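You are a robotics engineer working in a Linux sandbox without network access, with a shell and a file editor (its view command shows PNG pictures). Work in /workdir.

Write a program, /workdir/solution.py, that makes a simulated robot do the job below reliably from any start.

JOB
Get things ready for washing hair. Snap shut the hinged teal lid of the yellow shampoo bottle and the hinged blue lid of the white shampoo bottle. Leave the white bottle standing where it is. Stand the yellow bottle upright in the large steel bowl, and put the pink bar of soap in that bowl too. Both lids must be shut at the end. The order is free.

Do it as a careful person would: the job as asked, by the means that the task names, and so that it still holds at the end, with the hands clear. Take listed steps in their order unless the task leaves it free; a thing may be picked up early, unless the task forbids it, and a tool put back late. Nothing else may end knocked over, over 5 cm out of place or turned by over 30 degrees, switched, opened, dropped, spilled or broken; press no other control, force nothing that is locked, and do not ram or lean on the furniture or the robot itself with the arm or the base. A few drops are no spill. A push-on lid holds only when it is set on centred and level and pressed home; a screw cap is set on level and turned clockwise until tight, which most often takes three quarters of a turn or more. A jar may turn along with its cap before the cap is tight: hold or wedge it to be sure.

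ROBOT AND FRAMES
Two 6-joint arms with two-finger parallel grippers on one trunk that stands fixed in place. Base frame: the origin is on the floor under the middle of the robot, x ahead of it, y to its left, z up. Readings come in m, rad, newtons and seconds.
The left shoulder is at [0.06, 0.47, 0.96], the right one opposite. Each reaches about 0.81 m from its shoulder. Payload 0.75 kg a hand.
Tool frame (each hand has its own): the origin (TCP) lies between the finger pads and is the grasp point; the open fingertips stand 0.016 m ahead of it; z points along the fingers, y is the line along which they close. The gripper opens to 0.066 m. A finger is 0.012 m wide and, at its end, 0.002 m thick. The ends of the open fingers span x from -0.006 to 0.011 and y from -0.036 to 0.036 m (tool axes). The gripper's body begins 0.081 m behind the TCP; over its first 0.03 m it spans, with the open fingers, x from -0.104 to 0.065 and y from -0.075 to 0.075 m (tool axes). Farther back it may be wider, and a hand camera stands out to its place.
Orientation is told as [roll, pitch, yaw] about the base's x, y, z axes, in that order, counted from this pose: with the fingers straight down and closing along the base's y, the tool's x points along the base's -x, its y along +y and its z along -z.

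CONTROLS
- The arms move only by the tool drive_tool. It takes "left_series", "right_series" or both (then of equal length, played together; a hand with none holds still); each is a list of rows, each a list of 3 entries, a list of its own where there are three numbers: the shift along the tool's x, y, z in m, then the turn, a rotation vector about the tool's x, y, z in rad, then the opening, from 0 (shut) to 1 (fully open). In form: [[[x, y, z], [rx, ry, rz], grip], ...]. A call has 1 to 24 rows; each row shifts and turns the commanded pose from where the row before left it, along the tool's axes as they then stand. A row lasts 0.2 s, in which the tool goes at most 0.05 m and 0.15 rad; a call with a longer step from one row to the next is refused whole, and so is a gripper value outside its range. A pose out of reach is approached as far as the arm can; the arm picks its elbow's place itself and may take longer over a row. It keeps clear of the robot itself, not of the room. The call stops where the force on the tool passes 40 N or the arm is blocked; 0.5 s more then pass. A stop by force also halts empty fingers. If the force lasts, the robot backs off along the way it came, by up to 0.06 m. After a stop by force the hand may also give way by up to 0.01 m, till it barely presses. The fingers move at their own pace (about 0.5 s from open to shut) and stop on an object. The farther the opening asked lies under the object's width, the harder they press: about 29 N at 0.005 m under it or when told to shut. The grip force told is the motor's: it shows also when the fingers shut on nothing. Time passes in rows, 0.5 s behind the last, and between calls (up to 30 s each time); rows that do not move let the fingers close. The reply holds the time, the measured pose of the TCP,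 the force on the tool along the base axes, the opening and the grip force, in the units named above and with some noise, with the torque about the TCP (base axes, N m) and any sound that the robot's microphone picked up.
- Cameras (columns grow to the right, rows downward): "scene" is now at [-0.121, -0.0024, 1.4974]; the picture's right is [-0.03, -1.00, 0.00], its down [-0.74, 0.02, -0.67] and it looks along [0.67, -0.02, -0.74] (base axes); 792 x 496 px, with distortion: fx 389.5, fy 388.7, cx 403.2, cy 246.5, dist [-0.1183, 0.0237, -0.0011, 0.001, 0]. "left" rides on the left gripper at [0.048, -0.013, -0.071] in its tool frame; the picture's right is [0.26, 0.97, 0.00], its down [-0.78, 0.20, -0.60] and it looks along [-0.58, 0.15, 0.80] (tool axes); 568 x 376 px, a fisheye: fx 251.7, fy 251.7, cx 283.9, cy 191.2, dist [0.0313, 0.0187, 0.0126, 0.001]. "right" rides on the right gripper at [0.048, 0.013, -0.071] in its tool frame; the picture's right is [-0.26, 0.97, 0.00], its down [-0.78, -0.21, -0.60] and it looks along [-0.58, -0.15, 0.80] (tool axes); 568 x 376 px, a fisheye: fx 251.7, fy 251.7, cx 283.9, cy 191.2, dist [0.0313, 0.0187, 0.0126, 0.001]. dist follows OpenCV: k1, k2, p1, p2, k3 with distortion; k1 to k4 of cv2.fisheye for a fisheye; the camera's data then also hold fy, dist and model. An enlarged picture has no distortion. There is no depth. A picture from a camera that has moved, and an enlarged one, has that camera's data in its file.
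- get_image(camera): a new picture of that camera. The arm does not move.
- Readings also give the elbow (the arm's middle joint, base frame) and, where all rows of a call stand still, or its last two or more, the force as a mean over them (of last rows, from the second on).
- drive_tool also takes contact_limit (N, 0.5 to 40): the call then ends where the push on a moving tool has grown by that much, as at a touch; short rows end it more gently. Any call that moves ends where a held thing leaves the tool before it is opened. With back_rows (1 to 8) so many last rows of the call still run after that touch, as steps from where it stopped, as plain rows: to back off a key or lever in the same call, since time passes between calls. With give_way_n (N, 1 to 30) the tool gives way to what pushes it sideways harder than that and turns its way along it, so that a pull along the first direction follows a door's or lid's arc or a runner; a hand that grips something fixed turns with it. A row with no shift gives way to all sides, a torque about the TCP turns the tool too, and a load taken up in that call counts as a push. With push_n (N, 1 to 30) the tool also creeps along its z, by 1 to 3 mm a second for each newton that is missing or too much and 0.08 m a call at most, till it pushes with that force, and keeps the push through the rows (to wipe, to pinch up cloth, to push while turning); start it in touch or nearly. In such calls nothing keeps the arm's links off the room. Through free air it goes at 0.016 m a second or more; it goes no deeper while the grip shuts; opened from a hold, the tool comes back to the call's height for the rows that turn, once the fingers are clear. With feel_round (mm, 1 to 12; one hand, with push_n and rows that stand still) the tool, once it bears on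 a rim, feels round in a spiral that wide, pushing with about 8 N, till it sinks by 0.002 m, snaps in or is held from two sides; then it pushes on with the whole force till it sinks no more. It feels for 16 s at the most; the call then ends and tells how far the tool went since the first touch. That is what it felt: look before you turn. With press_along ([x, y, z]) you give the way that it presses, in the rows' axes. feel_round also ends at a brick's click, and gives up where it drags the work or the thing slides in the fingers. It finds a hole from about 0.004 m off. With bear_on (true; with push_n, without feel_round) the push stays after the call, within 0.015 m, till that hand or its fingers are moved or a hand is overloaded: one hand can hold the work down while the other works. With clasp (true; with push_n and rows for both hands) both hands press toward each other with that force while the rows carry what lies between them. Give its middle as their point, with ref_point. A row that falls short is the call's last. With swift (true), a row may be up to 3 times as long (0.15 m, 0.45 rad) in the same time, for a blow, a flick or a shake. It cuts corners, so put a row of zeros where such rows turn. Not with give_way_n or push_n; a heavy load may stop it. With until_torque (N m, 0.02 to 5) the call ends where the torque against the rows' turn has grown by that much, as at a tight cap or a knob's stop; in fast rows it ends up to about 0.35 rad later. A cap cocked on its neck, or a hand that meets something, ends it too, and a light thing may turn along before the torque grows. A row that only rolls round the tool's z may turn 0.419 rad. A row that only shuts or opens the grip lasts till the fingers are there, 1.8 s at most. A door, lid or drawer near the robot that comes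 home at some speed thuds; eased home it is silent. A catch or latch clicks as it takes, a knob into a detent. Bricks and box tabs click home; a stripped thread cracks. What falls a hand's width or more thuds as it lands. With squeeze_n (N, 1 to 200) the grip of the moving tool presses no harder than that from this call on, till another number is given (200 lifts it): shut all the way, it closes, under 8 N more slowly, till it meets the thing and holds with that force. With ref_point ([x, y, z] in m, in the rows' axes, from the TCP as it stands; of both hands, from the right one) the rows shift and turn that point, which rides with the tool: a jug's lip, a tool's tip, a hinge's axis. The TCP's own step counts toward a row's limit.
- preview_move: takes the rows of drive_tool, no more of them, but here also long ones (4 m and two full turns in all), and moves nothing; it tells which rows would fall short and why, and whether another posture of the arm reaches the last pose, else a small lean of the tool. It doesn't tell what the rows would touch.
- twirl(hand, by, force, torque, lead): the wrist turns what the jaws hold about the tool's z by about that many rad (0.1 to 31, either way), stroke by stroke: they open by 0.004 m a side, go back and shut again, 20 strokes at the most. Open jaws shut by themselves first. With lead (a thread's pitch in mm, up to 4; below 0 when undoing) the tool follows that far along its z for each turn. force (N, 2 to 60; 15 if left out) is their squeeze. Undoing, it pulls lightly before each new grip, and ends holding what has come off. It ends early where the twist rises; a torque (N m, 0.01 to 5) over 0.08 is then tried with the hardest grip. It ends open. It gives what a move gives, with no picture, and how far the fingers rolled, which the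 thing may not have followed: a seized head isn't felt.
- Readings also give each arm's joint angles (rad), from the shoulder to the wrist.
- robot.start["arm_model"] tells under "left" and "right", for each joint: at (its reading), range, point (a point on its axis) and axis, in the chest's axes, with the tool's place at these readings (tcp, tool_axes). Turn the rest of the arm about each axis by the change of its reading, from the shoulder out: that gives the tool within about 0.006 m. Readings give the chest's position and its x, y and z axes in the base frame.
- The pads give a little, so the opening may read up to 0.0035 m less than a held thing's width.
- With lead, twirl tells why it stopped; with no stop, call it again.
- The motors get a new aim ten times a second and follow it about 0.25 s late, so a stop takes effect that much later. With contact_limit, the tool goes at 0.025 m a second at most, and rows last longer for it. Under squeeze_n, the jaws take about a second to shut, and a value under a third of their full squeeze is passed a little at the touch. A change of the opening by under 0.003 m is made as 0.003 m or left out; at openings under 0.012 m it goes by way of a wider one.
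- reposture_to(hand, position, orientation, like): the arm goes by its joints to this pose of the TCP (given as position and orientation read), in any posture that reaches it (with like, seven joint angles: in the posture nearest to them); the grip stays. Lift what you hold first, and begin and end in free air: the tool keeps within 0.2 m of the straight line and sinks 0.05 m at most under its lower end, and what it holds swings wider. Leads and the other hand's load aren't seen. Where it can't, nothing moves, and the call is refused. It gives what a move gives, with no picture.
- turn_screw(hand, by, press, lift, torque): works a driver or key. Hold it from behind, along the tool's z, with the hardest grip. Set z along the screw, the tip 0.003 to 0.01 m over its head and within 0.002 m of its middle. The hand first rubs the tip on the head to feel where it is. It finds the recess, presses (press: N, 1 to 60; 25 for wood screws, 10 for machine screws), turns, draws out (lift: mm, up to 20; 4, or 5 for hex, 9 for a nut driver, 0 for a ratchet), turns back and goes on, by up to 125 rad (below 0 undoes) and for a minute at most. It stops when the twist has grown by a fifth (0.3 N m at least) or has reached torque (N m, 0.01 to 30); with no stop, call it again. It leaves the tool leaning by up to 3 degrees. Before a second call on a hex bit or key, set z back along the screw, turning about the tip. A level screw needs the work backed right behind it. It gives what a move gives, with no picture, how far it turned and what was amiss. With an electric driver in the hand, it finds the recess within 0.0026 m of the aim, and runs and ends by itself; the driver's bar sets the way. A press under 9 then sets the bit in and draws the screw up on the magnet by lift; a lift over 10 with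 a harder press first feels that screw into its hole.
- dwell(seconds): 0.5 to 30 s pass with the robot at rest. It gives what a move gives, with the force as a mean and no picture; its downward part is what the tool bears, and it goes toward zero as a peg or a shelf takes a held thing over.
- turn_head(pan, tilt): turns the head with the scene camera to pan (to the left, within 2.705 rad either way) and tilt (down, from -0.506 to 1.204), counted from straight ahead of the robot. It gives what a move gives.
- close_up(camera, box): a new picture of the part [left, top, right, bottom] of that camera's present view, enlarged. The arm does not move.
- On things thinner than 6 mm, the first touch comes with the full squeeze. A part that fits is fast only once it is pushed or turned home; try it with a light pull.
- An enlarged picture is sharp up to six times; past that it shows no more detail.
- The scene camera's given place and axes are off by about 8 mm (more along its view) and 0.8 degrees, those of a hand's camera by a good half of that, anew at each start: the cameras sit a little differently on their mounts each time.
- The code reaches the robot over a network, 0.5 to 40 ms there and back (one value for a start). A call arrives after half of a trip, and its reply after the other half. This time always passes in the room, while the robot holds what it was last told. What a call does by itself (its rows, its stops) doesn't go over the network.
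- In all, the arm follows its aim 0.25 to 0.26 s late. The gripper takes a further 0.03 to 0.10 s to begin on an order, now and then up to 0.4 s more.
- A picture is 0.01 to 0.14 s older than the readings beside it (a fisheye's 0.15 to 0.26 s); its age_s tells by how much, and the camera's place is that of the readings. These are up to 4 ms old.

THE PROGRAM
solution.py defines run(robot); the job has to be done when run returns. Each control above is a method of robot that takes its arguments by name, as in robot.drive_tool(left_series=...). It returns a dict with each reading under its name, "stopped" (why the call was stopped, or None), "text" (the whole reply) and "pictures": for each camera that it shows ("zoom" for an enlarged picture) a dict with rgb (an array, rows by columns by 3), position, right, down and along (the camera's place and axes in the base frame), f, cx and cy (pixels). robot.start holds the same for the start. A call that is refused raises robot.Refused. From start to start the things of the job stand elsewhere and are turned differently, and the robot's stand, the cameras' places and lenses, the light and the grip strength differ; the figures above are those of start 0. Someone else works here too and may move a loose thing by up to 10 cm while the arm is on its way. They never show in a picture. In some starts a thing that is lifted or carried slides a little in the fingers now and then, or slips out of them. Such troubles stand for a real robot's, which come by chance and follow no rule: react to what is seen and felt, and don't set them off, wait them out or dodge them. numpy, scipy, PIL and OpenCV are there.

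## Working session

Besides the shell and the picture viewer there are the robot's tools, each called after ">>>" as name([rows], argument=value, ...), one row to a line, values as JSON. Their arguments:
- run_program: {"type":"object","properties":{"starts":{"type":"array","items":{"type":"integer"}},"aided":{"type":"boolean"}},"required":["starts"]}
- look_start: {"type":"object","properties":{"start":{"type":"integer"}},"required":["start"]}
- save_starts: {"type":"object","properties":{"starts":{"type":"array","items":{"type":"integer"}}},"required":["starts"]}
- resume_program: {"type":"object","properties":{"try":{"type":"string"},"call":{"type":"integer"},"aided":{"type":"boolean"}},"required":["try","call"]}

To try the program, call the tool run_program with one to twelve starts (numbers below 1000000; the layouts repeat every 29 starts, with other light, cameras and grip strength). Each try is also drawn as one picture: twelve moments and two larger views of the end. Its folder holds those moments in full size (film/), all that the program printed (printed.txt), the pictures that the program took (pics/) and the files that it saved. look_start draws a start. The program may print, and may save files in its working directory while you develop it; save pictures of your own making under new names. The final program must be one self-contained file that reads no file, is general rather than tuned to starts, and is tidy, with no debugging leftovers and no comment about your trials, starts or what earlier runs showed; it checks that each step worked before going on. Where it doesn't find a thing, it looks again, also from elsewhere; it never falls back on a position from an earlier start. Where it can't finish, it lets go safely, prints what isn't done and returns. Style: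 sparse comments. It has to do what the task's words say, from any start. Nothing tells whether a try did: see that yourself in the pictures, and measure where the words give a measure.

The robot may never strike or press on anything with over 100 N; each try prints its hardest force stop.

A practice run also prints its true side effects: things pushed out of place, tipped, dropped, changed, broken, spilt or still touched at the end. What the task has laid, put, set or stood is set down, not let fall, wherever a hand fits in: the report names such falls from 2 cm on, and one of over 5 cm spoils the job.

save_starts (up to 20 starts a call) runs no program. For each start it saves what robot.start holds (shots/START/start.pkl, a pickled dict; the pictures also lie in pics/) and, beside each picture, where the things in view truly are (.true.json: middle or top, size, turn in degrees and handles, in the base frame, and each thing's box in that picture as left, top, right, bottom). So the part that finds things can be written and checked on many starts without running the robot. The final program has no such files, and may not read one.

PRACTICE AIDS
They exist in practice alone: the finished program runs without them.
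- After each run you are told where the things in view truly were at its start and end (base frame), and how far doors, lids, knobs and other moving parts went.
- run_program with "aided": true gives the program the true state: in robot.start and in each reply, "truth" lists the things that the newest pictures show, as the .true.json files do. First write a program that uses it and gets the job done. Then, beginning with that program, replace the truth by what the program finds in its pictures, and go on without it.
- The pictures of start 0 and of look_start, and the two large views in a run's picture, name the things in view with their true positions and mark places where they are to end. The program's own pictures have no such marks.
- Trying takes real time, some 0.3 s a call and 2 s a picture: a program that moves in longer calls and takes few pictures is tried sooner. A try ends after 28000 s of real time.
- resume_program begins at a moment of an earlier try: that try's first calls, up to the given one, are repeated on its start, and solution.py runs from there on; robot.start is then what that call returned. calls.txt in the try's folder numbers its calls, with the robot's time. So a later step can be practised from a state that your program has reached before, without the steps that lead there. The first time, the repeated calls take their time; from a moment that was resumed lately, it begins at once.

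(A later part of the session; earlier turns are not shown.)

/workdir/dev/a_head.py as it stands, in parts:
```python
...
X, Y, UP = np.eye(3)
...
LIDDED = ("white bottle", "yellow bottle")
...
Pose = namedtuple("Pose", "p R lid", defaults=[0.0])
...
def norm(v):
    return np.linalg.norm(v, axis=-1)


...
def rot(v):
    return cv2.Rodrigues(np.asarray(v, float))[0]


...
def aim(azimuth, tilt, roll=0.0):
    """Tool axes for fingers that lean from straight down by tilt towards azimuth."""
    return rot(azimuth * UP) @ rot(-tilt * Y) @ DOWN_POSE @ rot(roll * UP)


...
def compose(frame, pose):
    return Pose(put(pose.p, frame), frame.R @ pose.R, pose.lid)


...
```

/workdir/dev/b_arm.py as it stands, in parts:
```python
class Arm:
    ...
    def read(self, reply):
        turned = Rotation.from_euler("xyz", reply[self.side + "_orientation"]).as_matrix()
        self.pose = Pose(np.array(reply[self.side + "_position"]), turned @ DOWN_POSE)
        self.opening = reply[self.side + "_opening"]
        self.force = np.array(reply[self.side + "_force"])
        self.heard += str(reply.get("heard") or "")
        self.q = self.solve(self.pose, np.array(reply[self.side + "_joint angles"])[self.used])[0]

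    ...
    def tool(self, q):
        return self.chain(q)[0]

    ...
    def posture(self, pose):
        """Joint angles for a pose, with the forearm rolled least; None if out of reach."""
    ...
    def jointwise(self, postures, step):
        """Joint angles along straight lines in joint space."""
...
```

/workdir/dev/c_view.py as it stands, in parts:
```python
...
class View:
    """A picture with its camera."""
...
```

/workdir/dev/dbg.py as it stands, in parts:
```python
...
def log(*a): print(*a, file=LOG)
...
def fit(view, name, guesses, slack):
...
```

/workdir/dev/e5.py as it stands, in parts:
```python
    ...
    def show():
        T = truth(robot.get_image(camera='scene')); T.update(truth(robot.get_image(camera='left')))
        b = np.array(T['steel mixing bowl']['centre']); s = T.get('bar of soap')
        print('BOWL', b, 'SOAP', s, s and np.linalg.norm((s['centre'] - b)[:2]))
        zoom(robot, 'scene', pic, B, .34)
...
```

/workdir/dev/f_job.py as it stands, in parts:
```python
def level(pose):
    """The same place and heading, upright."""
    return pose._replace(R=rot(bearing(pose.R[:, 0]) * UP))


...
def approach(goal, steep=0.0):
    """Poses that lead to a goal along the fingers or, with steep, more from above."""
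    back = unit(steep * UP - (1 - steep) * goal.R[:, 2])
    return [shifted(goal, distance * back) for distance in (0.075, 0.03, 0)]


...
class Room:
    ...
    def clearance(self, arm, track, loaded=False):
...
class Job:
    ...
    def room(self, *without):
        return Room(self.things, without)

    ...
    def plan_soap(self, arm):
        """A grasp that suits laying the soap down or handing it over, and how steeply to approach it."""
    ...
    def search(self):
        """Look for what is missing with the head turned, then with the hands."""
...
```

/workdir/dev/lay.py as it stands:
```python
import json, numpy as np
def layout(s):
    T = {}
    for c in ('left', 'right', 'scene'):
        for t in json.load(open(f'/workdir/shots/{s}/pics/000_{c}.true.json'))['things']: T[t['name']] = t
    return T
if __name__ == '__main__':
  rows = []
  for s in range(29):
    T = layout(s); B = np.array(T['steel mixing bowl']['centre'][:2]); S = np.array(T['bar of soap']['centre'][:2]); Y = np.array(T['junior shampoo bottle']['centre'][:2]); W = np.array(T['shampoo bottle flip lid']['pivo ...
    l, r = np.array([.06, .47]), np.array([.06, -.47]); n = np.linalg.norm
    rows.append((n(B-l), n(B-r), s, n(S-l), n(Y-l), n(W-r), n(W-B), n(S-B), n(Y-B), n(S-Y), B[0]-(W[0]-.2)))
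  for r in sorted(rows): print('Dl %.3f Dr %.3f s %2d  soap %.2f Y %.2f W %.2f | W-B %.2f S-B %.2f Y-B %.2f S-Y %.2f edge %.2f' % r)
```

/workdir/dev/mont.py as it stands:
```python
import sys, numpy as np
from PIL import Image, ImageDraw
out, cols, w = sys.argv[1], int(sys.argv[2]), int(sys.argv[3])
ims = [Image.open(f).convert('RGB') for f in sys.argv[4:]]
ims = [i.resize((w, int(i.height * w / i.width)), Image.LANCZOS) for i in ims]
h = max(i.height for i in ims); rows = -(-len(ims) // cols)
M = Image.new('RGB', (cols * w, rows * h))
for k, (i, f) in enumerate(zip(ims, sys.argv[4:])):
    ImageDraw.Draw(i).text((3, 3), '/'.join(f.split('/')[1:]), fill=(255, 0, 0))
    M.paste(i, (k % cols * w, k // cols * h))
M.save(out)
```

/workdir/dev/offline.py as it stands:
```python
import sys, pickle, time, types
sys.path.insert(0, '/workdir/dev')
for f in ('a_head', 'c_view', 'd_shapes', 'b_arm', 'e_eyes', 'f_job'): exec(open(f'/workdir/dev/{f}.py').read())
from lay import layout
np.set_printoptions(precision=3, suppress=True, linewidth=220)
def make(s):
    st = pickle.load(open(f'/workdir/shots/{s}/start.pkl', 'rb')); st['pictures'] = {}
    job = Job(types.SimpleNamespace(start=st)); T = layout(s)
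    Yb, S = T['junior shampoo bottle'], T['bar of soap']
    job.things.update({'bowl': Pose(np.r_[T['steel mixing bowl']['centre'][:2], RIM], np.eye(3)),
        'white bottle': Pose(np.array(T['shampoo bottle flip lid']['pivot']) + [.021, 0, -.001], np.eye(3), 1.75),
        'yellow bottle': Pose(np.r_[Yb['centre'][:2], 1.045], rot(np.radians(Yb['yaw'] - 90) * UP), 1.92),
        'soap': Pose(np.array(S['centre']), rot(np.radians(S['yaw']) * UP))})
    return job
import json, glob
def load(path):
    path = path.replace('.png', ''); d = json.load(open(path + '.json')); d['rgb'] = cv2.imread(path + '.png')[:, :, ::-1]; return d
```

>>> run_program(starts=[4,24,28,100,101,102,103,104,105,106], aided=true)

```text
start 4: the program ran to its end; ended at 185 s after 147 calls; force stops 0; side effects: none; picture: runs/021_start4/film.png
truly, at the start (base frame, m): shampoo bottle flip lid middle [0.552, -0.29, 1.066], turned to 100.0 degrees (shut 0.0, open 150.0); junior shampoo bottle flip lid middle [0.632, 0.242, 1.064], turned to 110.0 degrees (shut 0.0, open 150.0); junior shampoo bottle middle [0.62, 0.213, 0.947], turned -22.0 degrees; steel mixing bowl middle [0.535, -0.093, 0.912], turned 90.0 degrees; bar of soap middle [0.443, 0.101, 0.865], turned -104.0 degrees
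truly, at the end (base frame, m): shampoo bottle flip lid middle [0.58, -0.29, 1.05], turned to -0.0 degrees (shut 0.0, open 150.0); junior shampoo bottle flip lid middle [0.516, -0.073, 1.054], turned to -0.0 degrees (shut 0.0, open 150.0); junior shampoo bottle middle [0.516, -0.073, 0.951], turned 15.0 degrees; steel mixing bowl middle [0.535, -0.093, 0.912], turned 90.0 degrees; bar of soap middle [0.556, -0.115, 0.869], turned -137.0 degrees
truly, parts that move: shampoo bottle flip lid turns from 0 (shut) to 150 (open) degrees: 100 at the start, -0 to 100 on the way, -0 at the end; junior shampoo bottle flip lid turns from 0 (shut) to 150 (open) degrees: 110 at the start, 0 to 110 on the way, -0 at the end; right table drawer slides from 0 (shut) to 320 (open) mm: 0 at the start, 0 to 0 on the way, 0 at the end; left bulb wall of the blue bottle slides from 0 (shut) to 4 (open) mm: -0 at the start, -0 to -0 on the way, -0 at the end; right bulb wall of the blue bottle slides from 0 (shut) to 4 (open) mm: -0 at the start, -0 to -0 on the way, -0 at the end; left table drawer slides from 0 (shut) to 320 (open) mm: 0 at the start, 0 to 0 on the way, 0 at the end; left bulb wall of the serum bottle slides from 0 (shut) to 4 (open) mm: -0 at the start, -0 to -0 on the way, -0 at the end
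Done.

start 24: the program ran to its end; ended at 476 s after 422 calls; force stops 0; side effects: shampoo tipped; shampoo on the floor; picture: runs/021_start24/film.png
truly, at the start (base frame, m): shampoo bottle flip lid middle [0.502, -0.24, 1.066], turned to 100.0 degrees (shut 0.0, open 150.0); junior shampoo bottle flip lid middle [0.425, 0.347, 1.064], turned to 110.0 degrees (shut 0.0, open 150.0); junior shampoo bottle middle [0.422, 0.316, 0.947], turned -6.0 degrees; steel mixing bowl middle [0.504, -0.022, 0.912], turned 87.0 degrees; bar of soap middle [0.447, 0.203, 0.865], turned -84.0 degrees; shampoo bottle middle [0.53, -0.24, 0.947], turned 90.0 degrees
truly, at the end (base frame, m): shampoo bottle flip lid middle [0.53, -0.24, 1.05], turned to -0.0 degrees (shut 0.0, open 150.0); steel mixing bowl middle [0.504, -0.022, 0.912], turned 87.0 degrees; bar of soap middle [0.5, 0.177, 0.865], turned -86.0 degrees
truly, parts that move: shampoo bottle flip lid turns from 0 (shut) to 150 (open) degrees: 100 at the start, -0 to 100 on the way, -0 at the end; junior shampoo bottle flip lid turns from 0 (shut) to 150 (open) degrees: 110 at the start, -0 to 110 on the way, 0 at the end; right table drawer slides from 0 (shut) to 320 (open) mm: 0 at the start, 0 to 0 on the way, 0 at the end; left bulb wall of the blue bottle slides from 0 (shut) to 4 (open) mm: -0 at the start, -0 to -0 on the way, -0 at the end; left table drawer slides from 0 (shut) to 320 (open) mm: 0 at the start, 0 to 0 on the way, 0 at the end; left bulb wall of the serum bottle slides from 0 (shut) to 4 (open) mm: -0 at the start, -0 to -0 on the way, -0 at the end
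Trouble: the soap is not where it was
Trouble: the left arm cannot reach there
Trouble: the left arm cannot reach there
Trouble: the left arm cannot reach there
Trouble: the left arm cannot reach there
Trouble: the left arm cannot reach there
Trouble: the left arm cannot reach there
Trouble: the left arm cannot reach there
Trouble: the left arm cannot reach there
Trouble: the left arm cannot reach there
Trouble: the left arm cannot reach there
Trouble: the left arm cannot reach there
Trouble: the left arm cannot reach there
Trouble: the left arm cannot reach there
Trouble: the left arm cannot reach there
Trouble: the left arm cannot reach there
Trouble: the left arm cannot reach there
Trouble: the left arm cannot reach there
Trouble: the left arm cannot reach there
Trouble: the left arm cannot reach there
Trouble: the left arm cannot reach there
Trouble: the left arm cannot reach there
Trouble: the left arm cannot reach there
Trouble: the left arm cannot reach there
Trouble: the left arm cannot reach there
Trouble: the left arm cannot reach there
Trouble: the left arm cannot reach there
Trouble: the left arm cannot reach there
Not done: put the soap in the bowl; stand the yellow bottle in the bowl

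start 28: the program ran to its end; ended at 170 s after 140 calls; force stops 0; side effects: none; picture: runs/021_start28/film.png
truly, at the start (base frame, m): shampoo bottle flip lid middle [0.552, -0.29, 1.066], turned to 100.0 degrees (shut 0.0, open 150.0); junior shampoo bottle flip lid middle [0.581, 0.299, 1.064], turned to 110.0 degrees (shut 0.0, open 150.0); junior shampoo bottle middle [0.611, 0.288, 0.947], turned 70.0 degrees; steel mixing bowl middle [0.555, -0.069, 0.912], turned 177.0 degrees; bar of soap middle [0.565, 0.174, 0.865], turned -141.0 degrees; shampoo bottle middle [0.58, -0.29, 0.947], turned 90.0 degrees
truly, at the end (base frame, m): shampoo bottle flip lid middle [0.58, -0.29, 1.05], turned to -0.0 degrees (shut 0.0, open 150.0); junior shampoo bottle flip lid middle [0.541, -0.052, 1.054], turned to -0.0 degrees (shut 0.0, open 150.0); junior shampoo bottle middle [0.541, -0.052, 0.951], turned 59.0 degrees; steel mixing bowl middle [0.555, -0.069, 0.912], turned 177.0 degrees; bar of soap middle [0.58, -0.084, 0.869], turned -120.0 degrees
truly, parts that move: shampoo bottle flip lid turns from 0 (shut) to 150 (open) degrees: 100 at the start, -0 to 100 on the way, -0 at the end; junior shampoo bottle flip lid turns from 0 (shut) to 150 (open) degrees: 110 at the start, 0 to 110 on the way, -0 at the end; right table drawer slides from 0 (shut) to 320 (open) mm: 0 at the start, 0 to 0 on the way, 0 at the end; left bulb wall of the blue bottle slides from 0 (shut) to 4 (open) mm: -0 at the start, -0 to -0 on the way, -0 at the end; right bulb wall of the blue bottle slides from 0 (shut) to 4 (open) mm: -0 at the start, -0 to -0 on the way, -0 at the end; left table drawer slides from 0 (shut) to 320 (open) mm: 0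 at the start, 0 to 0 on the way, 0 at the end; left bulb wall of the serum bottle slides from 0 (shut) to 4 (open) mm: -0 at the start, -0 to -0 on the way, -0 at the end
Done.

start 100: the program ran to its end; ended at 186 s after 149 calls; force stops 0; side effects: none; picture: runs/021_start100/film.png
truly, at the start (base frame, m): shampoo bottle flip lid middle [0.552, -0.29, 1.066], turned to 100.0 degrees (shut 0.0, open 150.0); junior shampoo bottle flip lid middle [0.546, 0.279, 1.064], turned to 110.0 degrees (shut 0.0, open 150.0); junior shampoo bottle middle [0.577, 0.287, 0.947], turned 104.0 degrees; steel mixing bowl middle [0.511, -0.101, 0.912], turned -86.0 degrees; bar of soap middle [0.463, 0.213, 0.865], turned -130.0 degrees; shampoo bottle middle [0.58, -0.29, 0.947], turned 90.0 degrees
truly, at the end (base frame, m): shampoo bottle flip lid middle [0.58, -0.29, 1.05], turned to -0.0 degrees (shut 0.0, open 150.0); junior shampoo bottle flip lid middle [0.504, -0.076, 1.054], turned to -0.0 degrees (shut 0.0, open 150.0); junior shampoo bottle middle [0.504, -0.076, 0.951], turned 43.0 degrees; steel mixing bowl middle [0.512, -0.1, 0.912], turned -86.0 degrees; bar of soap middle [0.534, -0.12, 0.869], turned 46.0 degrees
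truly, parts that move: shampoo bottle flip lid turns from 0 (shut) to 150 (open) degrees: 100 at the start, -0 to 100 on the way, -0 at the end; junior shampoo bottle flip lid turns from 0 (shut) to 150 (open) degrees: 110 at the start, 0 to 110 on the way, -0 at the end; right table drawer slides from 0 (shut) to 320 (open) mm: 0 at the start, 0 to 0 on the way, 0 at the end; left bulb wall of the blue bottle slides from 0 (shut) to 4 (open) mm: -0 at the start, -0 to -0 on the way, -0 at the end; right bulb wall of the blue bottle slides from 0 (shut) to 4 (open) mm: -0 at the start, -0 to -0 on the way, -0 at the end; left table drawer slides from 0 (shut) to 320 (open) mm: 0 at the start, 0 to 0 on the way, 0 at the end; left bulb wall of the serum bottle slides from 0 (shut) to 4 (open) mm: -0 at the start, -0 to -0 on the way, -0 at the end
Done.

start 101: the program ran to its end; ended at 155 s after 128 calls; force stops 0; side effects: none; picture: runs/021_start101/film.png
truly, at the start (base frame, m): shampoo bottle flip lid middle [0.502, -0.24, 1.066], turned to 100.0 degrees (shut 0.0, open 150.0); junior shampoo bottle flip lid middle [0.535, 0.398, 1.064], turned to 110.0 degrees (shut 0.0, open 150.0); junior shampoo bottle middle [0.557, 0.375, 0.947], turned 44.0 degrees; steel mixing bowl middle [0.52, 0.0, 0.912], turned -90.0 degrees; bar of soap middle [0.531, 0.23, 0.865], turned -166.0 degrees; shampoo bottle middle [0.53, -0.24, 0.947], turned 90.0 degrees
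truly, at the end (base frame, m): shampoo bottle flip lid middle [0.53, -0.24, 1.05], turned to -0.0 degrees (shut 0.0, open 150.0); junior shampoo bottle flip lid middle [0.537, 0.013, 1.054], turned to -0.0 degrees (shut 0.0, open 150.0); junior shampoo bottle middle [0.537, 0.013, 0.951], turned -40.0 degrees; steel mixing bowl middle [0.52, 0.0, 0.912], turned -90.0 degrees; bar of soap middle [0.503, -0.024, 0.869], turned 144.0 degrees
truly, parts that move: shampoo bottle flip lid turns from 0 (shut) to 150 (open) degrees: 100 at the start, -0 to 100 on the way, -0 at the end; junior shampoo bottle flip lid turns from 0 (shut) to 150 (open) degrees: 110 at the start, -0 to 110 on the way, -0 at the end; right table drawer slides from 0 (shut) to 320 (open) mm: 0 at the start, 0 to 0 on the way, 0 at the end; right bulb wall of the blue bottle slides from 0 (shut) to 4 (open) mm: -0 at the start, -0 to -0 on the way, -0 at the end; left bulb wall of the blue bottle slides from 0 (shut) to 4 (open) mm: -0 at the start, -0 to -0 on the way, -0 at the end; left table drawer slides from 0 (shut) to 320 (open) mm: 0 at the start, 0 to 0 on the way, 0 at the end; left bulb wall of the serum bottle slides from 0 (shut) to 4 (open) mm: -0 at the start, -0 to -0 on the way, -0 at the end; right bulb wall of the serum bottle slides from 0 (shut) to 4 (open) mm: -0 at the start, -0 to -0 on the way, -0 at the end
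Done.

start 102: the program ran to its end; ended at 170 s after 134 calls; force stops 0; side effects: none; picture: runs/021_start102/film.png
truly, at the start (base frame, m): shampoo bottle flip lid middle [0.502, -0.24, 1.066], turned to 100.0 degrees (shut 0.0, open 150.0); junior shampoo bottle flip lid middle [0.55, 0.17, 1.064], turned to 110.0 degrees (shut 0.0, open 150.0); junior shampoo bottle middle [0.575, 0.189, 0.947], turned 128.0 degrees; steel mixing bowl middle [0.52, 0.0, 0.912], turned -90.0 degrees; bar of soap middle [0.434, 0.206, 0.865], turned -119.0 degrees
truly, at the end (base frame, m): shampoo bottle flip lid middle [0.53, -0.24, 1.05], turned to -0.0 degrees (shut 0.0, open 150.0); junior shampoo bottle flip lid middle [0.504, -0.016, 1.054], turned to -0.0 degrees (shut 0.0, open 150.0); junior shampoo bottle middle [0.504, -0.016, 0.951], turned 129.0 degrees; steel mixing bowl middle [0.52, -0.001, 0.912], turned -90.0 degrees; bar of soap middle [0.545, 0.015, 0.869], turned 123.0 degrees
truly, parts that move: shampoo bottle flip lid turns from 0 (shut) to 150 (open) degrees: 100 at the start, -0 to 100 on the way, -0 at the end; junior shampoo bottle flip lid turns from 0 (shut) to 150 (open) degrees: 110 at the start, -0 to 110 on the way, -0 at the end; right table drawer slides from 0 (shut) to 320 (open) mm: 0 at the start, 0 to 0 on the way, 0 at the end; right bulb wall of the blue bottle slides from 0 (shut) to 4 (open) mm: -0 at the start, -0 to -0 on the way, -0 at the end; left bulb wall of the blue bottle slides from 0 (shut) to 4 (open) mm: -0 at the start, -0 to -0 on the way, -0 at the end; left table drawer slides from 0 (shut) to 320 (open) mm: 0 at the start, 0 to 0 on the way, 0 at the end
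Trouble: the left hand does not see the soap
Done.

start 103: the program ran to its end; ended at 165 s after 135 calls; force stops 0; side effects: none; picture: runs/021_start103/film.png
truly, at the start (base frame, m): shampoo bottle flip lid middle [0.452, -0.29, 1.066], turned to 100.0 degrees (shut 0.0, open 150.0); junior shampoo bottle flip lid middle [0.518, 0.294, 1.064], turned to 110.0 degrees (shut 0.0, open 150.0); junior shampoo bottle middle [0.548, 0.286, 0.947], turned 74.0 degrees; steel mixing bowl middle [0.42, -0.079, 0.912], turned -176.0 degrees; bar of soap middle [0.349, 0.168, 0.865], turned -110.0 degrees; shampoo bottle middle [0.48, -0.29, 0.947], turned 90.0 degrees
truly, at the end (base frame, m): shampoo bottle flip lid middle [0.48, -0.29, 1.05], turned to 0.0 degrees (shut 0.0, open 150.0); junior shampoo bottle flip lid middle [0.401, -0.094, 1.054], turned to 0.0 degrees (shut 0.0, open 150.0); junior shampoo bottle middle [0.401, -0.094, 0.951], turned -37.0 degrees; steel mixing bowl middle [0.42, -0.079, 0.912], turned -176.0 degrees; bar of soap middle [0.444, -0.061, 0.869], turned -52.0 degrees; shampoo bottle middle [0.48, -0.29, 0.947], turned 90.0 degrees
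truly, parts that move: shampoo bottle flip lid turns from 0 (shut) to 150 (open) degrees: 100 at the start, 0 to 100 on the way, 0 at the end; junior shampoo bottle flip lid turns from 0 (shut) to 150 (open) degrees: 110 at the start, -0 to 110 on the way, 0 at the end; right table drawer slides from 0 (shut) to 320 (open) mm: 0 at the start, 0 to 0 on the way, 0 at the end; left bulb wall of the blue bottle slides from 0 (shut) to 4 (open) mm: -0 at the start, -0 to -0 on the way, -0 at the end; right bulb wall of the blue bottle slides from 0 (shut) to 4 (open) mm: -0 at the start, -0 to -0 on the way, -0 at the end; left table drawer slides from 0 (shut) to 320 (open) mm: 0 at the start, 0 to 0 on the way, 0 at the end; left bulb wall of the serum bottle slides from 0 (shut) to 4 (open) mm: -0 at the start, -0 to -0 on the way, -0 at the end; right bulb wall of the serum bottle slides from 0 (shut) to 4 (open) mm: -0 at the start, -0 to -0 on the way, -0 at the end
Trouble: the yellow bottle's lid has not swung over
Done.

start 104: the program ran to its end; ended at 160 s after 130 calls; force stops 0; side effects: none; picture: runs/021_start104/film.png
truly, at the start (base frame, m): shampoo bottle flip lid middle [0.552, -0.19, 1.066], turned to 100.0 degrees (shut 0.0, open 150.0); junior shampoo bottle flip lid middle [0.544, 0.215, 1.064], turned to 110.0 degrees (shut 0.0, open 150.0); junior shampoo bottle middle [0.573, 0.228, 0.947], turned 114.0 degrees; steel mixing bowl middle [0.534, 0.034, 0.912], turned -176.0 degrees; bar of soap middle [0.454, 0.273, 0.865], turned 135.0 degrees
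truly, at the end (base frame, m): shampoo bottle flip lid middle [0.58, -0.19, 1.05], turned to -0.0 degrees (shut 0.0, open 150.0); junior shampoo bottle flip lid middle [0.525, 0.021, 1.054], turned to -0.0 degrees (shut 0.0, open 150.0); junior shampoo bottle middle [0.525, 0.021, 0.951], turned 131.0 degrees; steel mixing bowl middle [0.538, 0.037, 0.912], turned -175.0 degrees; bar of soap middle [0.562, 0.056, 0.869], turned 129.0 degrees
truly, parts that move: shampoo bottle flip lid turns from 0 (shut) to 150 (open) degrees: 100 at the start, -0 to 100 on the way, -0 at the end; junior shampoo bottle flip lid turns from 0 (shut) to 150 (open) degrees: 110 at the start, 0 to 110 on the way, -0 at the end; right table drawer slides from 0 (shut) to 320 (open) mm: 0 at the start, 0 to 0 on the way, 0 at the end; left bulb wall of the blue bottle slides from 0 (shut) to 4 (open) mm: -0 at the start, -0 to -0 on the way, -0 at the end; right bulb wall of the blue bottle slides from 0 (shut) to 4 (open) mm: -0 at the start, -0 to -0 on the way, -0 at the end; left table drawer slides from 0 (shut) to 320 (open) mm: 0 at the start, 0 to 0 on the way, 0 at the end
Done.

start 105: the program ran to its end; ended at 170 s after 139 calls; force stops 0; side effects: none; picture: runs/021_start105/film.png
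truly, at the start (base frame, m): shampoo bottle flip lid middle [0.602, -0.24, 1.066], turned to 100.0 degrees (shut 0.0, open 150.0); junior shampoo bottle flip lid middle [0.631, 0.308, 1.064], turned to 110.0 degrees (shut 0.0, open 150.0); junior shampoo bottle middle [0.634, 0.277, 0.947], turned 5.0 degrees; steel mixing bowl middle [0.602, -0.018, 0.912], turned 3.0 degrees; bar of soap middle [0.487, 0.325, 0.865], turned -114.0 degrees
truly, at the end (base frame, m): shampoo bottle flip lid middle [0.63, -0.24, 1.05], turned to -0.0 degrees (shut 0.0, open 150.0); junior shampoo bottle flip lid middle [0.581, -0.005, 1.054], turned to -0.0 degrees (shut 0.0, open 150.0); junior shampoo bottle middle [0.581, -0.005, 0.951], turned 32.0 degrees; steel mixing bowl middle [0.602, -0.018, 0.912], turned 3.0 degrees; bar of soap middle [0.623, -0.039, 0.869], turned 46.0 degrees
truly, parts that move: shampoo bottle flip lid turns from 0 (shut) to 150 (open) degrees: 100 at the start, -0 to 100 on the way, -0 at the end; junior shampoo bottle flip lid turns from 0 (shut) to 150 (open) degrees: 110 at the start, -0 to 110 on the way, -0 at the end; right table drawer slides from 0 (shut) to 320 (open) mm: 0 at the start, 0 to 0 on the way, 0 at the end; left bulb wall of the blue bottle slides from 0 (shut) to 4 (open) mm: -0 at the start, -0 to -0 on the way, -0 at the end; left table drawer slides from 0 (shut) to 320 (open) mm: 0 at the start, 0 to 0 on the way, 0 at the end; left bulb wall of the serum bottle slides from 0 (shut) to 4 (open) mm: -0 at the start, -0 to -0 on the way, -0 at the end; right bulb wall of the blue bottle slides from 0 (shut) to 4 (open) mm: -0 at the start, -0 to -0 on the way, -0 at the end
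Trouble: the right hand does not see the soap
Done.

start 106: the program ran to its end; ended at 161 s after 131 calls; force stops 0; side effects: none; picture: runs/021_start106/film.png
truly, at the start (base frame, m): shampoo bottle flip lid middle [0.552, -0.19, 1.066], turned to 100.0 degrees (shut 0.0, open 150.0); junior shampoo bottle flip lid middle [0.501, 0.271, 1.064], turned to 110.0 degrees (shut 0.0, open 150.0); junior shampoo bottle middle [0.529, 0.285, 0.947], turned 116.0 degrees; steel mixing bowl middle [0.536, 0.058, 0.912], turned -177.0 degrees; bar of soap middle [0.433, 0.309, 0.865], turned 114.0 degrees
truly, at the end (base frame, m): shampoo bottle flip lid middle [0.58, -0.19, 1.05], turned to -0.0 degrees (shut 0.0, open 150.0); junior shampoo bottle flip lid middle [0.559, 0.072, 1.054], turned to -0.0 degrees (shut 0.0, open 150.0); junior shampoo bottle middle [0.559, 0.072, 0.951], turned 119.0 degrees; steel mixing bowl middle [0.536, 0.058, 0.912], turned -177.0 degrees; bar of soap middle [0.512, 0.041, 0.869], turned 125.0 degrees
truly, parts that move: shampoo bottle flip lid turns from 0 (shut) to 150 (open) degrees: 100 at the start, -0 to 100 on the way, -0 at the end; junior shampoo bottle flip lid turns from 0 (shut) to 150 (open) degrees: 110 at the start, -0 to 110 on the way, -0 at the end; right table drawer slides from 0 (shut) to 320 (open) mm: 0 at the start, 0 to 0 on the way, 0 at the end; left bulb wall of the blue bottle slides from 0 (shut) to 4 (open) mm: -0 at the start, -0 to -0 on the way, -0 at the end; left table drawer slides from 0 (shut) to 320 (open) mm: 0 at the start, 0 to 0 on the way, 0 at the end; right bulb wall of the blue bottle slides from 0 (shut) to 4 (open) mm: -0 at the start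, -0 to -0 on the way, -0 at the end
Done.
```

```bash
cd /workdir
cat > dev/show.sh <<'EOF'
#!/bin/sh
# show.sh run pattern count
awk "/$2/{f=1} f" /workdir/runs/$1/log.txt | sed 's/err \[[^]]*\] [0-9.]*d F/F/; s/dq.*op/op/; s/  */ /g; s/\[ /[/g' | cut -c1-${4:-170} | head -$3
EOF
chmod +x dev/show.sh; dev/show.sh 021_start24 "> take_soap" 30; for s in 102 103 105; do echo "== $s"; grep -B4 -m1 TROUBLE runs/021_start$s/log.txt | sed 's/err \[[^]]*\] [0-9.]*d F/F/; s/dq.*op/op/; s/  */ /g' | cut -c1-170; done
```

```text
> take_soap 0
> plan_soap
< plan_soap 0.9s (Pose(p=([-0.003, 0. , 0.008]), R=([[0.991, -0. , -0.131], [-0. , -1. , 0. ], [-0.131, 0. , -0.991]]), lid=0.0), 0)
 #68 l t=85.4 to [0.439 0.211 0.953] F [-0. -0. 7.] q [2.26 0.25 1.3 -0.61] op 0.066 
 !! call 69 None thud, thud [-14.7, 9.1, -3.6] [2.3, -0.3, 0.8]
 #69 l t=88.1 to [0.439 0.211 0.953] F [-15. 9. -4.] q [1.48 0.09 1.24 -0.85] op 0.066 s[0.5, 0.177, 0.865] y-86 t0 y[0.03, 0.396, 0.179] y51 t84 ylid 0.0
 fit23 soap q=1.00 p [0.495 0.182 0.868] yaw 93 up [7.1 -1.7] lid 0 moved [55. -21.9 -1.8] | err [-4.9 5.1 3.1] -1.4d lid 0 0.0s
< take_soap TROUBLE the soap is not where it was
> take_stock
 #71 l t=90.6 to [0.445 0.212 1.024] F [-1. 0. -9.] q [1.29 0.09 1.47 -0.83] op 0.066 y[-0.057, 0.71, 0.022] y-127 t90
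 #72 l t=95.5 to [0.25 0.52 1.2 ] F [1. -0. 5.] q [1.5 0. 2.07 -0.26] op 0.066 
 fit24 white bottle q=1.00 p [0.523 -0.237 1.05 ] yaw -9 up [2.7 0.4] lid 4 moved [-1.7 0.6 1.3] | err [-7.5 3.2 5.2] -9.0d lid -0.0 0.1s
 fit25 soap q=1.00 p [0.493 0.177 0.87 ] yaw 98 up [6.3 -2.7] lid 0 moved [-2.5 -5. 1.5] | err [-7.3 0.1 4.6] 3.9d lid 0 0.0s
 survey: missing ['yellow bottle'] score 0.65 shift [-0.001 0.014 0.032] bowl err [-1. 3.] 
 survey: missing ['yellow bottle'] score 0.65 shift [-0.001 0.014 0.032] bowl err [-1. 3.] 
 survey: missing ['yellow bottle'] score 0.65 shift [-0.001 0.014 0.032] bowl err [-1. 3.] 
 #83 l t=105.5 to [0.3 0.3 1.16] F [-8. 6. -8.] q [1.42 -0.01 1.89 0.62] op 0.066 
 survey: missing ['yellow bottle'] score 0.65 shift [-0.001 0.014 0.032] bowl err [-1. 3.] 
< take_stock TROUBLE the left arm cannot reach there
> take_stock
 #85 l t=109.8 to [0.25 0.52 1.2 ] F [10. 1. 9.] q [1.5 -0. 2.06 -0.26] op 0.066 
 fit26 white bottle q=1.00 p [0.522 -0.237 1.051] yaw -9 up [2.6 0.4] lid 4 moved [-0.3 0.1 1.2] | err [-7.8 3.3 6.4] -9.3d lid -0.0 0.1s
 fit27 soap q=1.00 p [0.492 0.177 0.871] yaw 98 up [6.2 -2.8] lid 0 moved [-0.2 -0. 0.9] | err [-7.6 0.1 5.6] 4.0d lid 0 0.0s
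 survey: missing ['yellow bottle'] score 0.64 shift [-0.001 0.014 0.033] bowl err [-1. 3.] 
 survey: missing ['yellow bottle'] score 0.64 shift [-0.001 0.014 0.033] bowl err [-1. 3.] 
 survey: missing ['yellow bottle'] score 0.64 shift [-0.001 0.014 0.033] bowl err [-1. 3.] 
 #96 l t=119.7 to [0.3 0.3 1.16] F [-8. 7. -8.] q [1.42 0. 1.89 0.61] op 0.066 
 survey: missing ['yellow bottle'] score 0.64 shift [-0.001 0.014 0.033] bowl err [-1. 3.] 
< take_stock TROUBLE the left arm cannot reach there
> take_stock
== 102
 #67 l t=82.1 to [0.452 0.236 0.94 ] F [-14. 6. -0.] q [ 1.45 0.52 1.38 -1.87] op 0.066 
 fit23 soap q=1.00 p [0.435 0.209 0.87 ] yaw 60 up [ 2.9 -3. ] lid 0 moved [-0.7 4. 4.1] | err [0.7 2.8 5.4] -0.8d lid 0 0.0s
 #69 l t=83.7 to [0.441 0.22 0.905] F [ 3. -0. 6.] q [ 1.54 0.54 1.28 -1.93] op 0.066 s[0.464, 0.291, 0.865] y-119 t0
 fit24 soap q=0.29 p [0.438 0.224 0.905] yaw 65 up [ 2.8 -6.5] lid 0 moved [ 3.5 15.4 34.8] | err [-25.8 -66.8 40.3] 4.4d lid 0 0.0s
< take_soap TROUBLE the left hand does not see the soap
== 103
< plan_press 0.0s [[-0.849 0.351 0.396] [ 0.318 0.936 -0.148] [-0.423 0. -0.906]]
 #47 l t=58.4 to [0.562 0.283 1.123] F [-22. 6. -13.] q [ 0.9 0.01 1.43 -0.02] op 0.066 
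 fit19 yellow bottle q=0.91 p [0.563 0.294 1.024] yaw -10 up [ 7.6 -8.5] lid 78 moved [ 7. 10.2 -19.8] | err [ 14.4 8.2 -21.2] 5.6d lid 8.5 0.1s
 fit20 yellow bottle q=0.87 p [0.563 0.294 1.023] yaw -11 up [ 8.5 -9.2] lid 81 moved [ 0.8 -0.5 -0.9] | err [ 15.2 7.7 -22.1] 4.2d lid 8.5 0.1s
< press TROUBLE the yellow bottle's lid has not swung over
== 105
> release
 #101 grip 1.0 0.0659 0.1 s[0.609, -0.01, 0.869] y39 t180
 #102 r t=126.7 to [ 0.61 -0.012 0.987] F [ 1. 1. -8.] q [ 0.69 0.01 0.74 -0.01] op 0.0659 
 fit32 soap q=0.30 p [ 0.653 -0.001 0.899] yaw -159 up [-30.2 -7.8] lid 0 moved [18.2 -8.3 2.8] | err [44.2 9.4 29.6] -18.2d lid 0 0.0s
< lay_soap TROUBLE the right hand does not see the soap
```

```bash
cd /workdir; grep -n "#68 \|#69 " runs/021_start24/log.txt | cut -c1-200; sed -n 66,70p runs/021_start24/calls.txt | cut -c1-400; ls runs/021_start24; grep "^68 \|^69 " runs/021_start24/tau.txt; ls runs/021_start24/film
```

```text
85:  #68 l t=85.4 to [0.439 0.211 0.953] err [-156.6  212.1   44.1] 48.8d F [-0. -0.  7.] q [ 2.26  0.25  1.3  -0.61] dq 0.80 op 0.066 
87:  #69 l t=88.1 to [0.439 0.211 0.953] err [ 6.1  1.1 -3.3] 0.9d F [-15.   9.  -4.] q [ 1.48  0.09  1.24 -0.85] dq 0.02 op 0.066 s[0.5, 0.177, 0.865] y-86 t0 y[0.03, 0.396, 0.179] y51 t84 ylid 0.0
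66 77.2 s close_up
67 82.0 s drive_tool
68 85.4 s drive_tool
69 88.1 s drive_tool
70 88.2 s get_image
calls.txt
film
film.png
fit01.jpg
fit02.jpg
fit03.jpg
fit04.jpg
fit05.jpg
fit06.jpg
fit07.jpg
fit08.jpg
fit09.jpg
fit10.jpg
fit11.jpg
fit12.jpg
fit13.jpg
fit14.jpg
fit15.jpg
fit16.jpg
fit17.jpg
fit18.jpg
fit19.jpg
fit20.jpg
fit21.jpg
fit22.jpg
fit23.jpg
fit24.jpg
fit25.jpg
fit26.jpg
fit27.jpg
fit28.jpg
fit29.jpg
fit30.jpg
fit31.jpg
fit32.jpg
fit33.jpg
fit34.jpg
fit35.jpg
fit36.jpg
fit37.jpg
fit38.jpg
fit39.jpg
fit40.jpg
fit41.jpg
fit42.jpg
fit43.jpg
fit44.jpg
fit45.jpg
fit46.jpg
fit47.jpg
fit48.jpg
fit49.jpg
fit50.jpg
fit51.jpg
fit52.jpg
fit53.jpg
fit54.jpg
fit55.jpg
fit56.jpg
fit57.jpg
fit58.jpg
fit59.jpg
fit60.jpg
fit61.jpg
fit62.jpg
fit63.jpg
fit64.jpg
fit65.jpg
fit66.jpg
fit67.jpg
fit68.jpg
fit69.jpg
fit70.jpg
fit71.jpg
fit72.jpg
fit73.jpg
fit74.jpg
fit75.jpg
fit76.jpg
fit77.jpg
log.txt
pics
printed.txt
solution.py
tau.txt
68 1 0 -0.005 -0.4767 2.2612 0.2523 1.297 -0.6052 1.0 1.0 1.0 1.0 -1.0 -1.0 0.2 -1.187 -1.746 0.327 0.411 0.022 -0.2 -0.5 7.3
69 1 0 0.5528 0.3422 1.482 0.0936 1.2389 -0.8482 1.0 1.0 -1.0 -1.0 1.0 -1.0 0.194 1.417 5.393 -0.005 3.055 0.068 -14.7 9.1 -3.6
00_0s.png
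01_114s.png
02_209s.png
03_266s.png
04_323s.png
05_352s.png
06_380s.png
07_409s.png
08_438s.png
09_452s.png
10_466s.png
11_476s.png
```

```bash
cd /workdir; python dev/mont.py m.png 3 520 runs/021_start103/fit19.jpg runs/021_start105/fit32.jpg runs/021_start102/fit24.jpg
```

```text
(no output)
```

View /workdir/m.png

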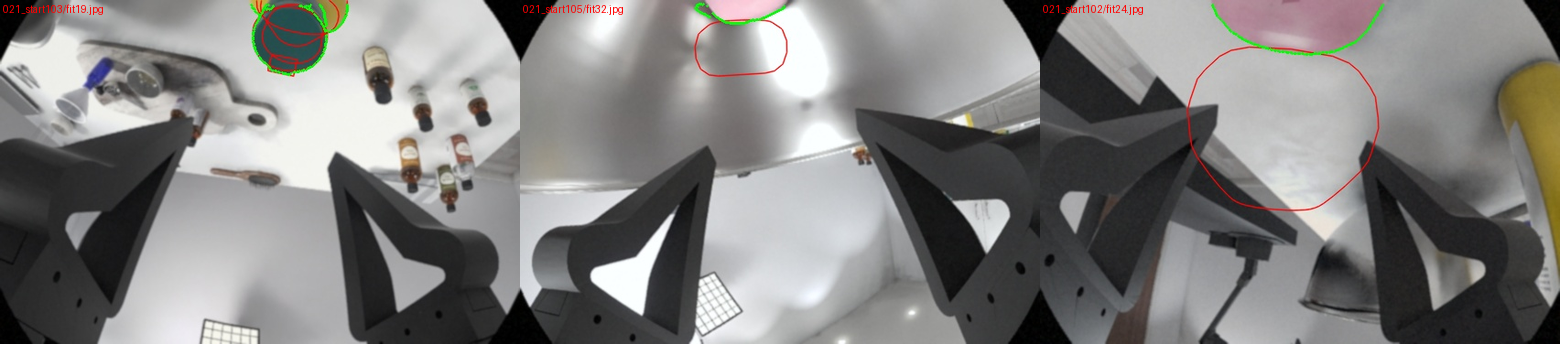

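```bash
cd /workdir/dev; cat > /tmp/t.py <<'EOF'
exec(open('/workdir/dev/offline.py').read())
job = make(24); arm = job.left
for n in LIDDED: job.things[n] = job.things[n]._replace(lid=0)
arm.q = arm.posture(Pose(np.array([0.25, 0.52, 1.2]), aim(0, 0))); arm.pose = arm.tool(arm.q)
g, steep = job.plan_soap(arm); goal = approach(compose(level(job.things['soap']), g), steep)[0]
q = arm.posture(goal); room = job.room(); print(arm.q, q, room.clearance(arm, [arm.q, q]), arm.low, arm.high)
for lift in (0, 0.12, 0.25, 0.4, 0.6):
    up = np.array([0, -lift, 0, 0, 0, 0]); tr = arm.jointwise([arm.q + up, q + up, q] if lift else [q], 0.04)
    print(lift, len(tr), room.clearance(arm, tr), (arm.q + up)[:3], arm.tool(arm.q + up).p, arm.tool(q + up).p)
v = View(load('/workdir/runs/021_start103/pics/' + sorted(f for f in __import__('os').listdir('/workdir/runs/021_start103/pics') if f.endswith('left.png') and int(f[:3]) > 47)[0]))
e = Pose(np.array([.556, .284, 1.044]), rot(np.radians(-16) * UP), .1)
for l in (.1, .9, 1.8):
    p, q = fit(v, 'yellow bottle', [e._replace(lid=l)], np.array((0.015, 0.015, 0.015, 0.08, 0.08, 0.15, 0.4))); print(l, q, p.p, p.R[:2, 2], p.lid)
EOF
python /tmp/t.py; ls ../runs/021_start103/pics | sed -n 50,64p | tr '\n' ' '
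```

```text
[-0.258 -0.42   1.499 -0.001  2.064 -0.258] [ 0.718  0.643  1.071 -0.359  1.813  2.375] 0.024986668143731926 [-3.054 -1.815  0.035 -3.054 -1.833 -3.054] [3.054 1.222 3.107 3.054 2.199 3.054]
0 19 0.00032344734747191684 [-0.258 -0.42   1.499] [0.25 0.52 1.2 ] [0.445 0.225 0.949]
0.12 25 0.0012725104291953526 [-0.258 -0.54   1.499] [0.221 0.512 1.222] [0.443 0.226 1.003]
0.25 29 0.024986668143731926 [-0.258 -0.67   1.499] [0.187 0.503 1.241] [0.436 0.232 1.061]
0.4 35 0.024986668143731926 [-0.258 -0.82   1.499] [0.144 0.492 1.258] [0.421 0.245 1.125]
0.6 41 0.024986668143731926 [-0.258 -1.02   1.499] [0.086 0.477 1.269] [0.39  0.272 1.206]
0.1 0.8614232209737828 [0.559 0.287 1.045] [-0.016 -0.101] 1.0096765831502283
0.9 0.8764044943820225 [0.559 0.287 1.045] [-0.015 -0.104] 1.0775811413870597
1.8 0.8764044943820225 [0.56  0.287 1.045] [-0.015 -0.105] 1.086208060964148
056_left.png 057_left.json 057_left.png 059_scene.json 059_scene.png 060_zoom.json 060_zoom.png 061_zoom.json 061_zoom.png 062_zoom.json 062_zoom.png 063_zoom.json 063_zoom.png 065_left.json 065_left.png 
```

```bash
cd /workdir; cat > dev/an_slip.py <<'EOF'
import re, glob, sys, numpy as np
for f in sorted(glob.glob(f'/workdir/runs/{sys.argv[1]}_*/log.txt')):
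    L = open(f).read().split('\n'); out = []; hold = None; pre = []
    for l in L:
        if l.startswith('> grasp'): hold = l[8]
        if l.startswith('> release'): hold = None
        m = re.search(r'fit\d+ (soap|yellow).*?moved \[([^]]*)\]', l)
        if m and hold == m.group(1)[0]: out.append(hold + '%.0f' % np.linalg.norm(np.array(m.group(2).split(), float)))
        m = re.search(r' op ([\d.]+)', l)
        if m and hold and float(m.group(1)) < .03: out.append('LOST')
        for k in 'syb':
            m = re.search(r' ' + k + r'\[([^]]*)\]', l)
            if m and not any(x.startswith('> grasp') for x in L[:L.index(l)]): pre.append((k, np.array(eval(m.group(1)))))
    mv = {k: max([np.linalg.norm(p - next(q for kk, q in pre if kk == k)) for kk, p in pre if kk == k], default=0) for k in 'syb'}
    print(f.split('/')[-2], ' '.join(out), {k: round(v * 1e3) for k, v in mv.items() if v > .008})
EOF
python dev/an_slip.py '0[12][0189]'
```

```text
010_start2  {}
011_start2  {}
011_start20  {}
011_start22  {}
011_start4  {}
011_start7  {}
011_start8  {}
018_start1 s3 s2 s12 s5 s2 s2 y1 y1 y4 {}
018_start2  {'y': 19}
018_start3 s4 s1 y4 y1 y4 {}
018_start4 s4 s2 s14 s2 s5 s2 y3 y1 y3 {}
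018_start5 s4 s1 s17 s8 s7 s2 y1 y2 y7 {}
018_start6 s2 s3 y1 y1 y5 {}
019_start2  {'y': 18}
020_start12 s4 s1 y4 y2 y6 {}
020_start18 s3 s2 s19 s5 s2 s4 y4 y3 y8 {'s': 55}
020_start2 s5 s0 y15 y2 y6 y1 y0 y6 {}
020_start20 s4 s1 y3 y2 y5 {}
020_start23 s3 s1 y4 y0 y8 {}
020_start24  {}
020_start28 s4 s2 s10 s1 s7 s3 y1 {'s': 83}
020_start9 s4 s3 y0 y0 y6 {}
021_start100 s3 s2 s25 s1 s6 s3 s1 y4 y1 y5 {}
021_start101 s3 s1 y1 y2 y6 {}
021_start102 s3 s1 y1 y1 y6 {'s': 90}
021_start103 s5 s1 y6 y2 y3 {}
021_start104 s6 s1 y5 y1 y9 {}
021_start105 s3 s1 s16 s0 s4 s3 s2 y2 y1 y5 {}
021_start106 s4 s1 y7 y1 y13 {}
021_start24  {'s': 59, 'y': 1114}
021_start28 s3 s2 s13 s2 s6 s5 s2 y3 y0 y6 {}
021_start4 s3 s2 s15 s0 s3 s4 s1 y4 y0 y2 {}
```

```bash
cd /workdir; dev/show.sh 020_start2 "> take_bottle" 30 | tail -27 | cut -c1-150; cat runs/020_start2/printed.txt
```

```text
 #89 l t=121.0 to [0.507 0.307 1.081] F [2. 2. 6.] q [1.7 1.15 1.16 -1.66] op 0.0658 
 fit29 yellow bottle q=0.85 p [0.518 0.235 1.032] yaw -170 up [2.3 -6. ] lid 1 moved [-10.8 -10.2 -14.7] | err [-8.6 -9.6 -13.4] -4.4d lid 0.0 0.1s
 #91 l t=122.7 to [0.511 0.26 1.046] F [-14. 2. -0.] q [1.69 1.2 1.11 -1.74] op 0.0658 
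 fit30 yellow bottle q=0.87 p [0.519 0.235 1.033] yaw -164 up [3.1 -10.3] lid 5 moved [1.2 -0.6 1.2] | err [-7.4 -10.3 -12.2] 1.4d lid 0.0 0.2s
 #93 l t=124.5 to [0.52 0.233 1.034] F [4. 0. 5.] q [1.74 1.26 0.93 -1.73] op 0.0658 
> grasp yellow bottle
 #94 grip 0.0 0.0413 32.6 y[0.528, 0.245, 0.948] y-75 t1 ylid -0.0
 #95 l t=127.9 to [0.521 0.234 1.052] F [4. -0. -8.] q [1.7 1.22 0.95 -1.67] op 0.0432 y[0.523, 0.241, 0.949] y-76 t4 ylid 0.1
 fit31 yellow bottle q=0.86 p [0.522 0.235 1.037] yaw -169 up [4. -1.2] lid 4 moved [3.5 1.7 -14. ] | err [-5. -10.9 -7.5] -2.4d lid 0.1 0.1s
 #97 l t=130.1 to [0.521 0.234 1.177] F [-2. -1. -12.] q [1.35 1. 1.13 -1.24] op 0.0432 y[0.522, 0.238, 1.074] y-77 t4
> stand_bottle
 #98 l t=135.0 to [0.377 -0.097 1.203] F [-11. 26. -18.] q [0.85 -0.19 0.72 0.13] op 0.0432 y[0.377, -0.102, 1.097] y-68 t3
 fit32 yellow bottle q=0.89 p [0.38 -0.098 1.19 ] yaw -158 up [-5.4 3.6] lid 4 moved [-1.4 -0.4 2. ] | err [3. -0.6 -2.6] -0.2d lid 0.1 0.0s
 survey: missing [] score 0.72 shift [-0.004 0.001 -0.003] bowl err [1. 2.] 
 fit33 yellow bottle q=0.96 p [0.375 -0.094 1.193] yaw -158 up [-0.2 3.3] lid 4 moved [-4.4 3.6 2.8] | err [-1.4 2.9 -0.8] -0.5d lid 0.1 0.0s
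 #104 l t=138.4 to [0.382 -0.102 1.107] F [12. -26. 3.] q [1.15 -0.23 0.48 0.15] op 0.0432 y[0.383, -0.096, 1.002] y-69 t1
 #105 l t=140.0 to [0.382 -0.102 1.077] F [11. -22. 0.] q [1.25 -0.29 0.37 0.22] op 0.0432 y[0.383, -0.096, 0.975] y-68 t1
 #106 l t=142.5 to [0.413 -0.08 1.061] F [-1. -6. 3.] q [1.32 -0.1 0.29 0.02] op 0.0432 s[0.451, -0.053, 0.869] y-67 t7 y[0.409, -0.078, 0.954] y-68 t
 #107 nudge [408.4 -83.4 1055.3] [1. -7. 5.] s[0.452, -0.053, 0.869] y-67 t7 y[0.41, -0.078, 0.952] y-68 t1
 #108 nudge [408.6 -83.6 1055.2] [-0. -5. 5.] s[0.452, -0.053, 0.869] y-67 t8
 #109 nudge [408.6 -83.9 1055.1] [3. -9. 8.] b[0.425, -0.065, 0.912] y176 t0
> release
 #110 grip 1.0 0.066 0.0 s[0.451, -0.053, 0.869] y-67 t10 y[0.408, -0.079, 0.951] y-68 t0
 #111 l t=148.4 to [0.383 -0.037 1.091] F [9. -17. 1.] q [1.53 -0.08 0.26 -0.03] op 0.066 
> take_stock
 #113 l t=154.5 to [0.25 0.52 1.2 ] F [3. -0. -4.] q [1.5 0.02 2.06 -0.27] op 0.066 
 fit34 white bottle q=1.00 p [0.478 -0.287 1.044] yaw 1 up [1.1 0.7] lid 3 moved [-0.1 0. -0.1] | err [-3.2 2.9 -0.9] 0.9d lid -0.0 0.1s
Done.
```

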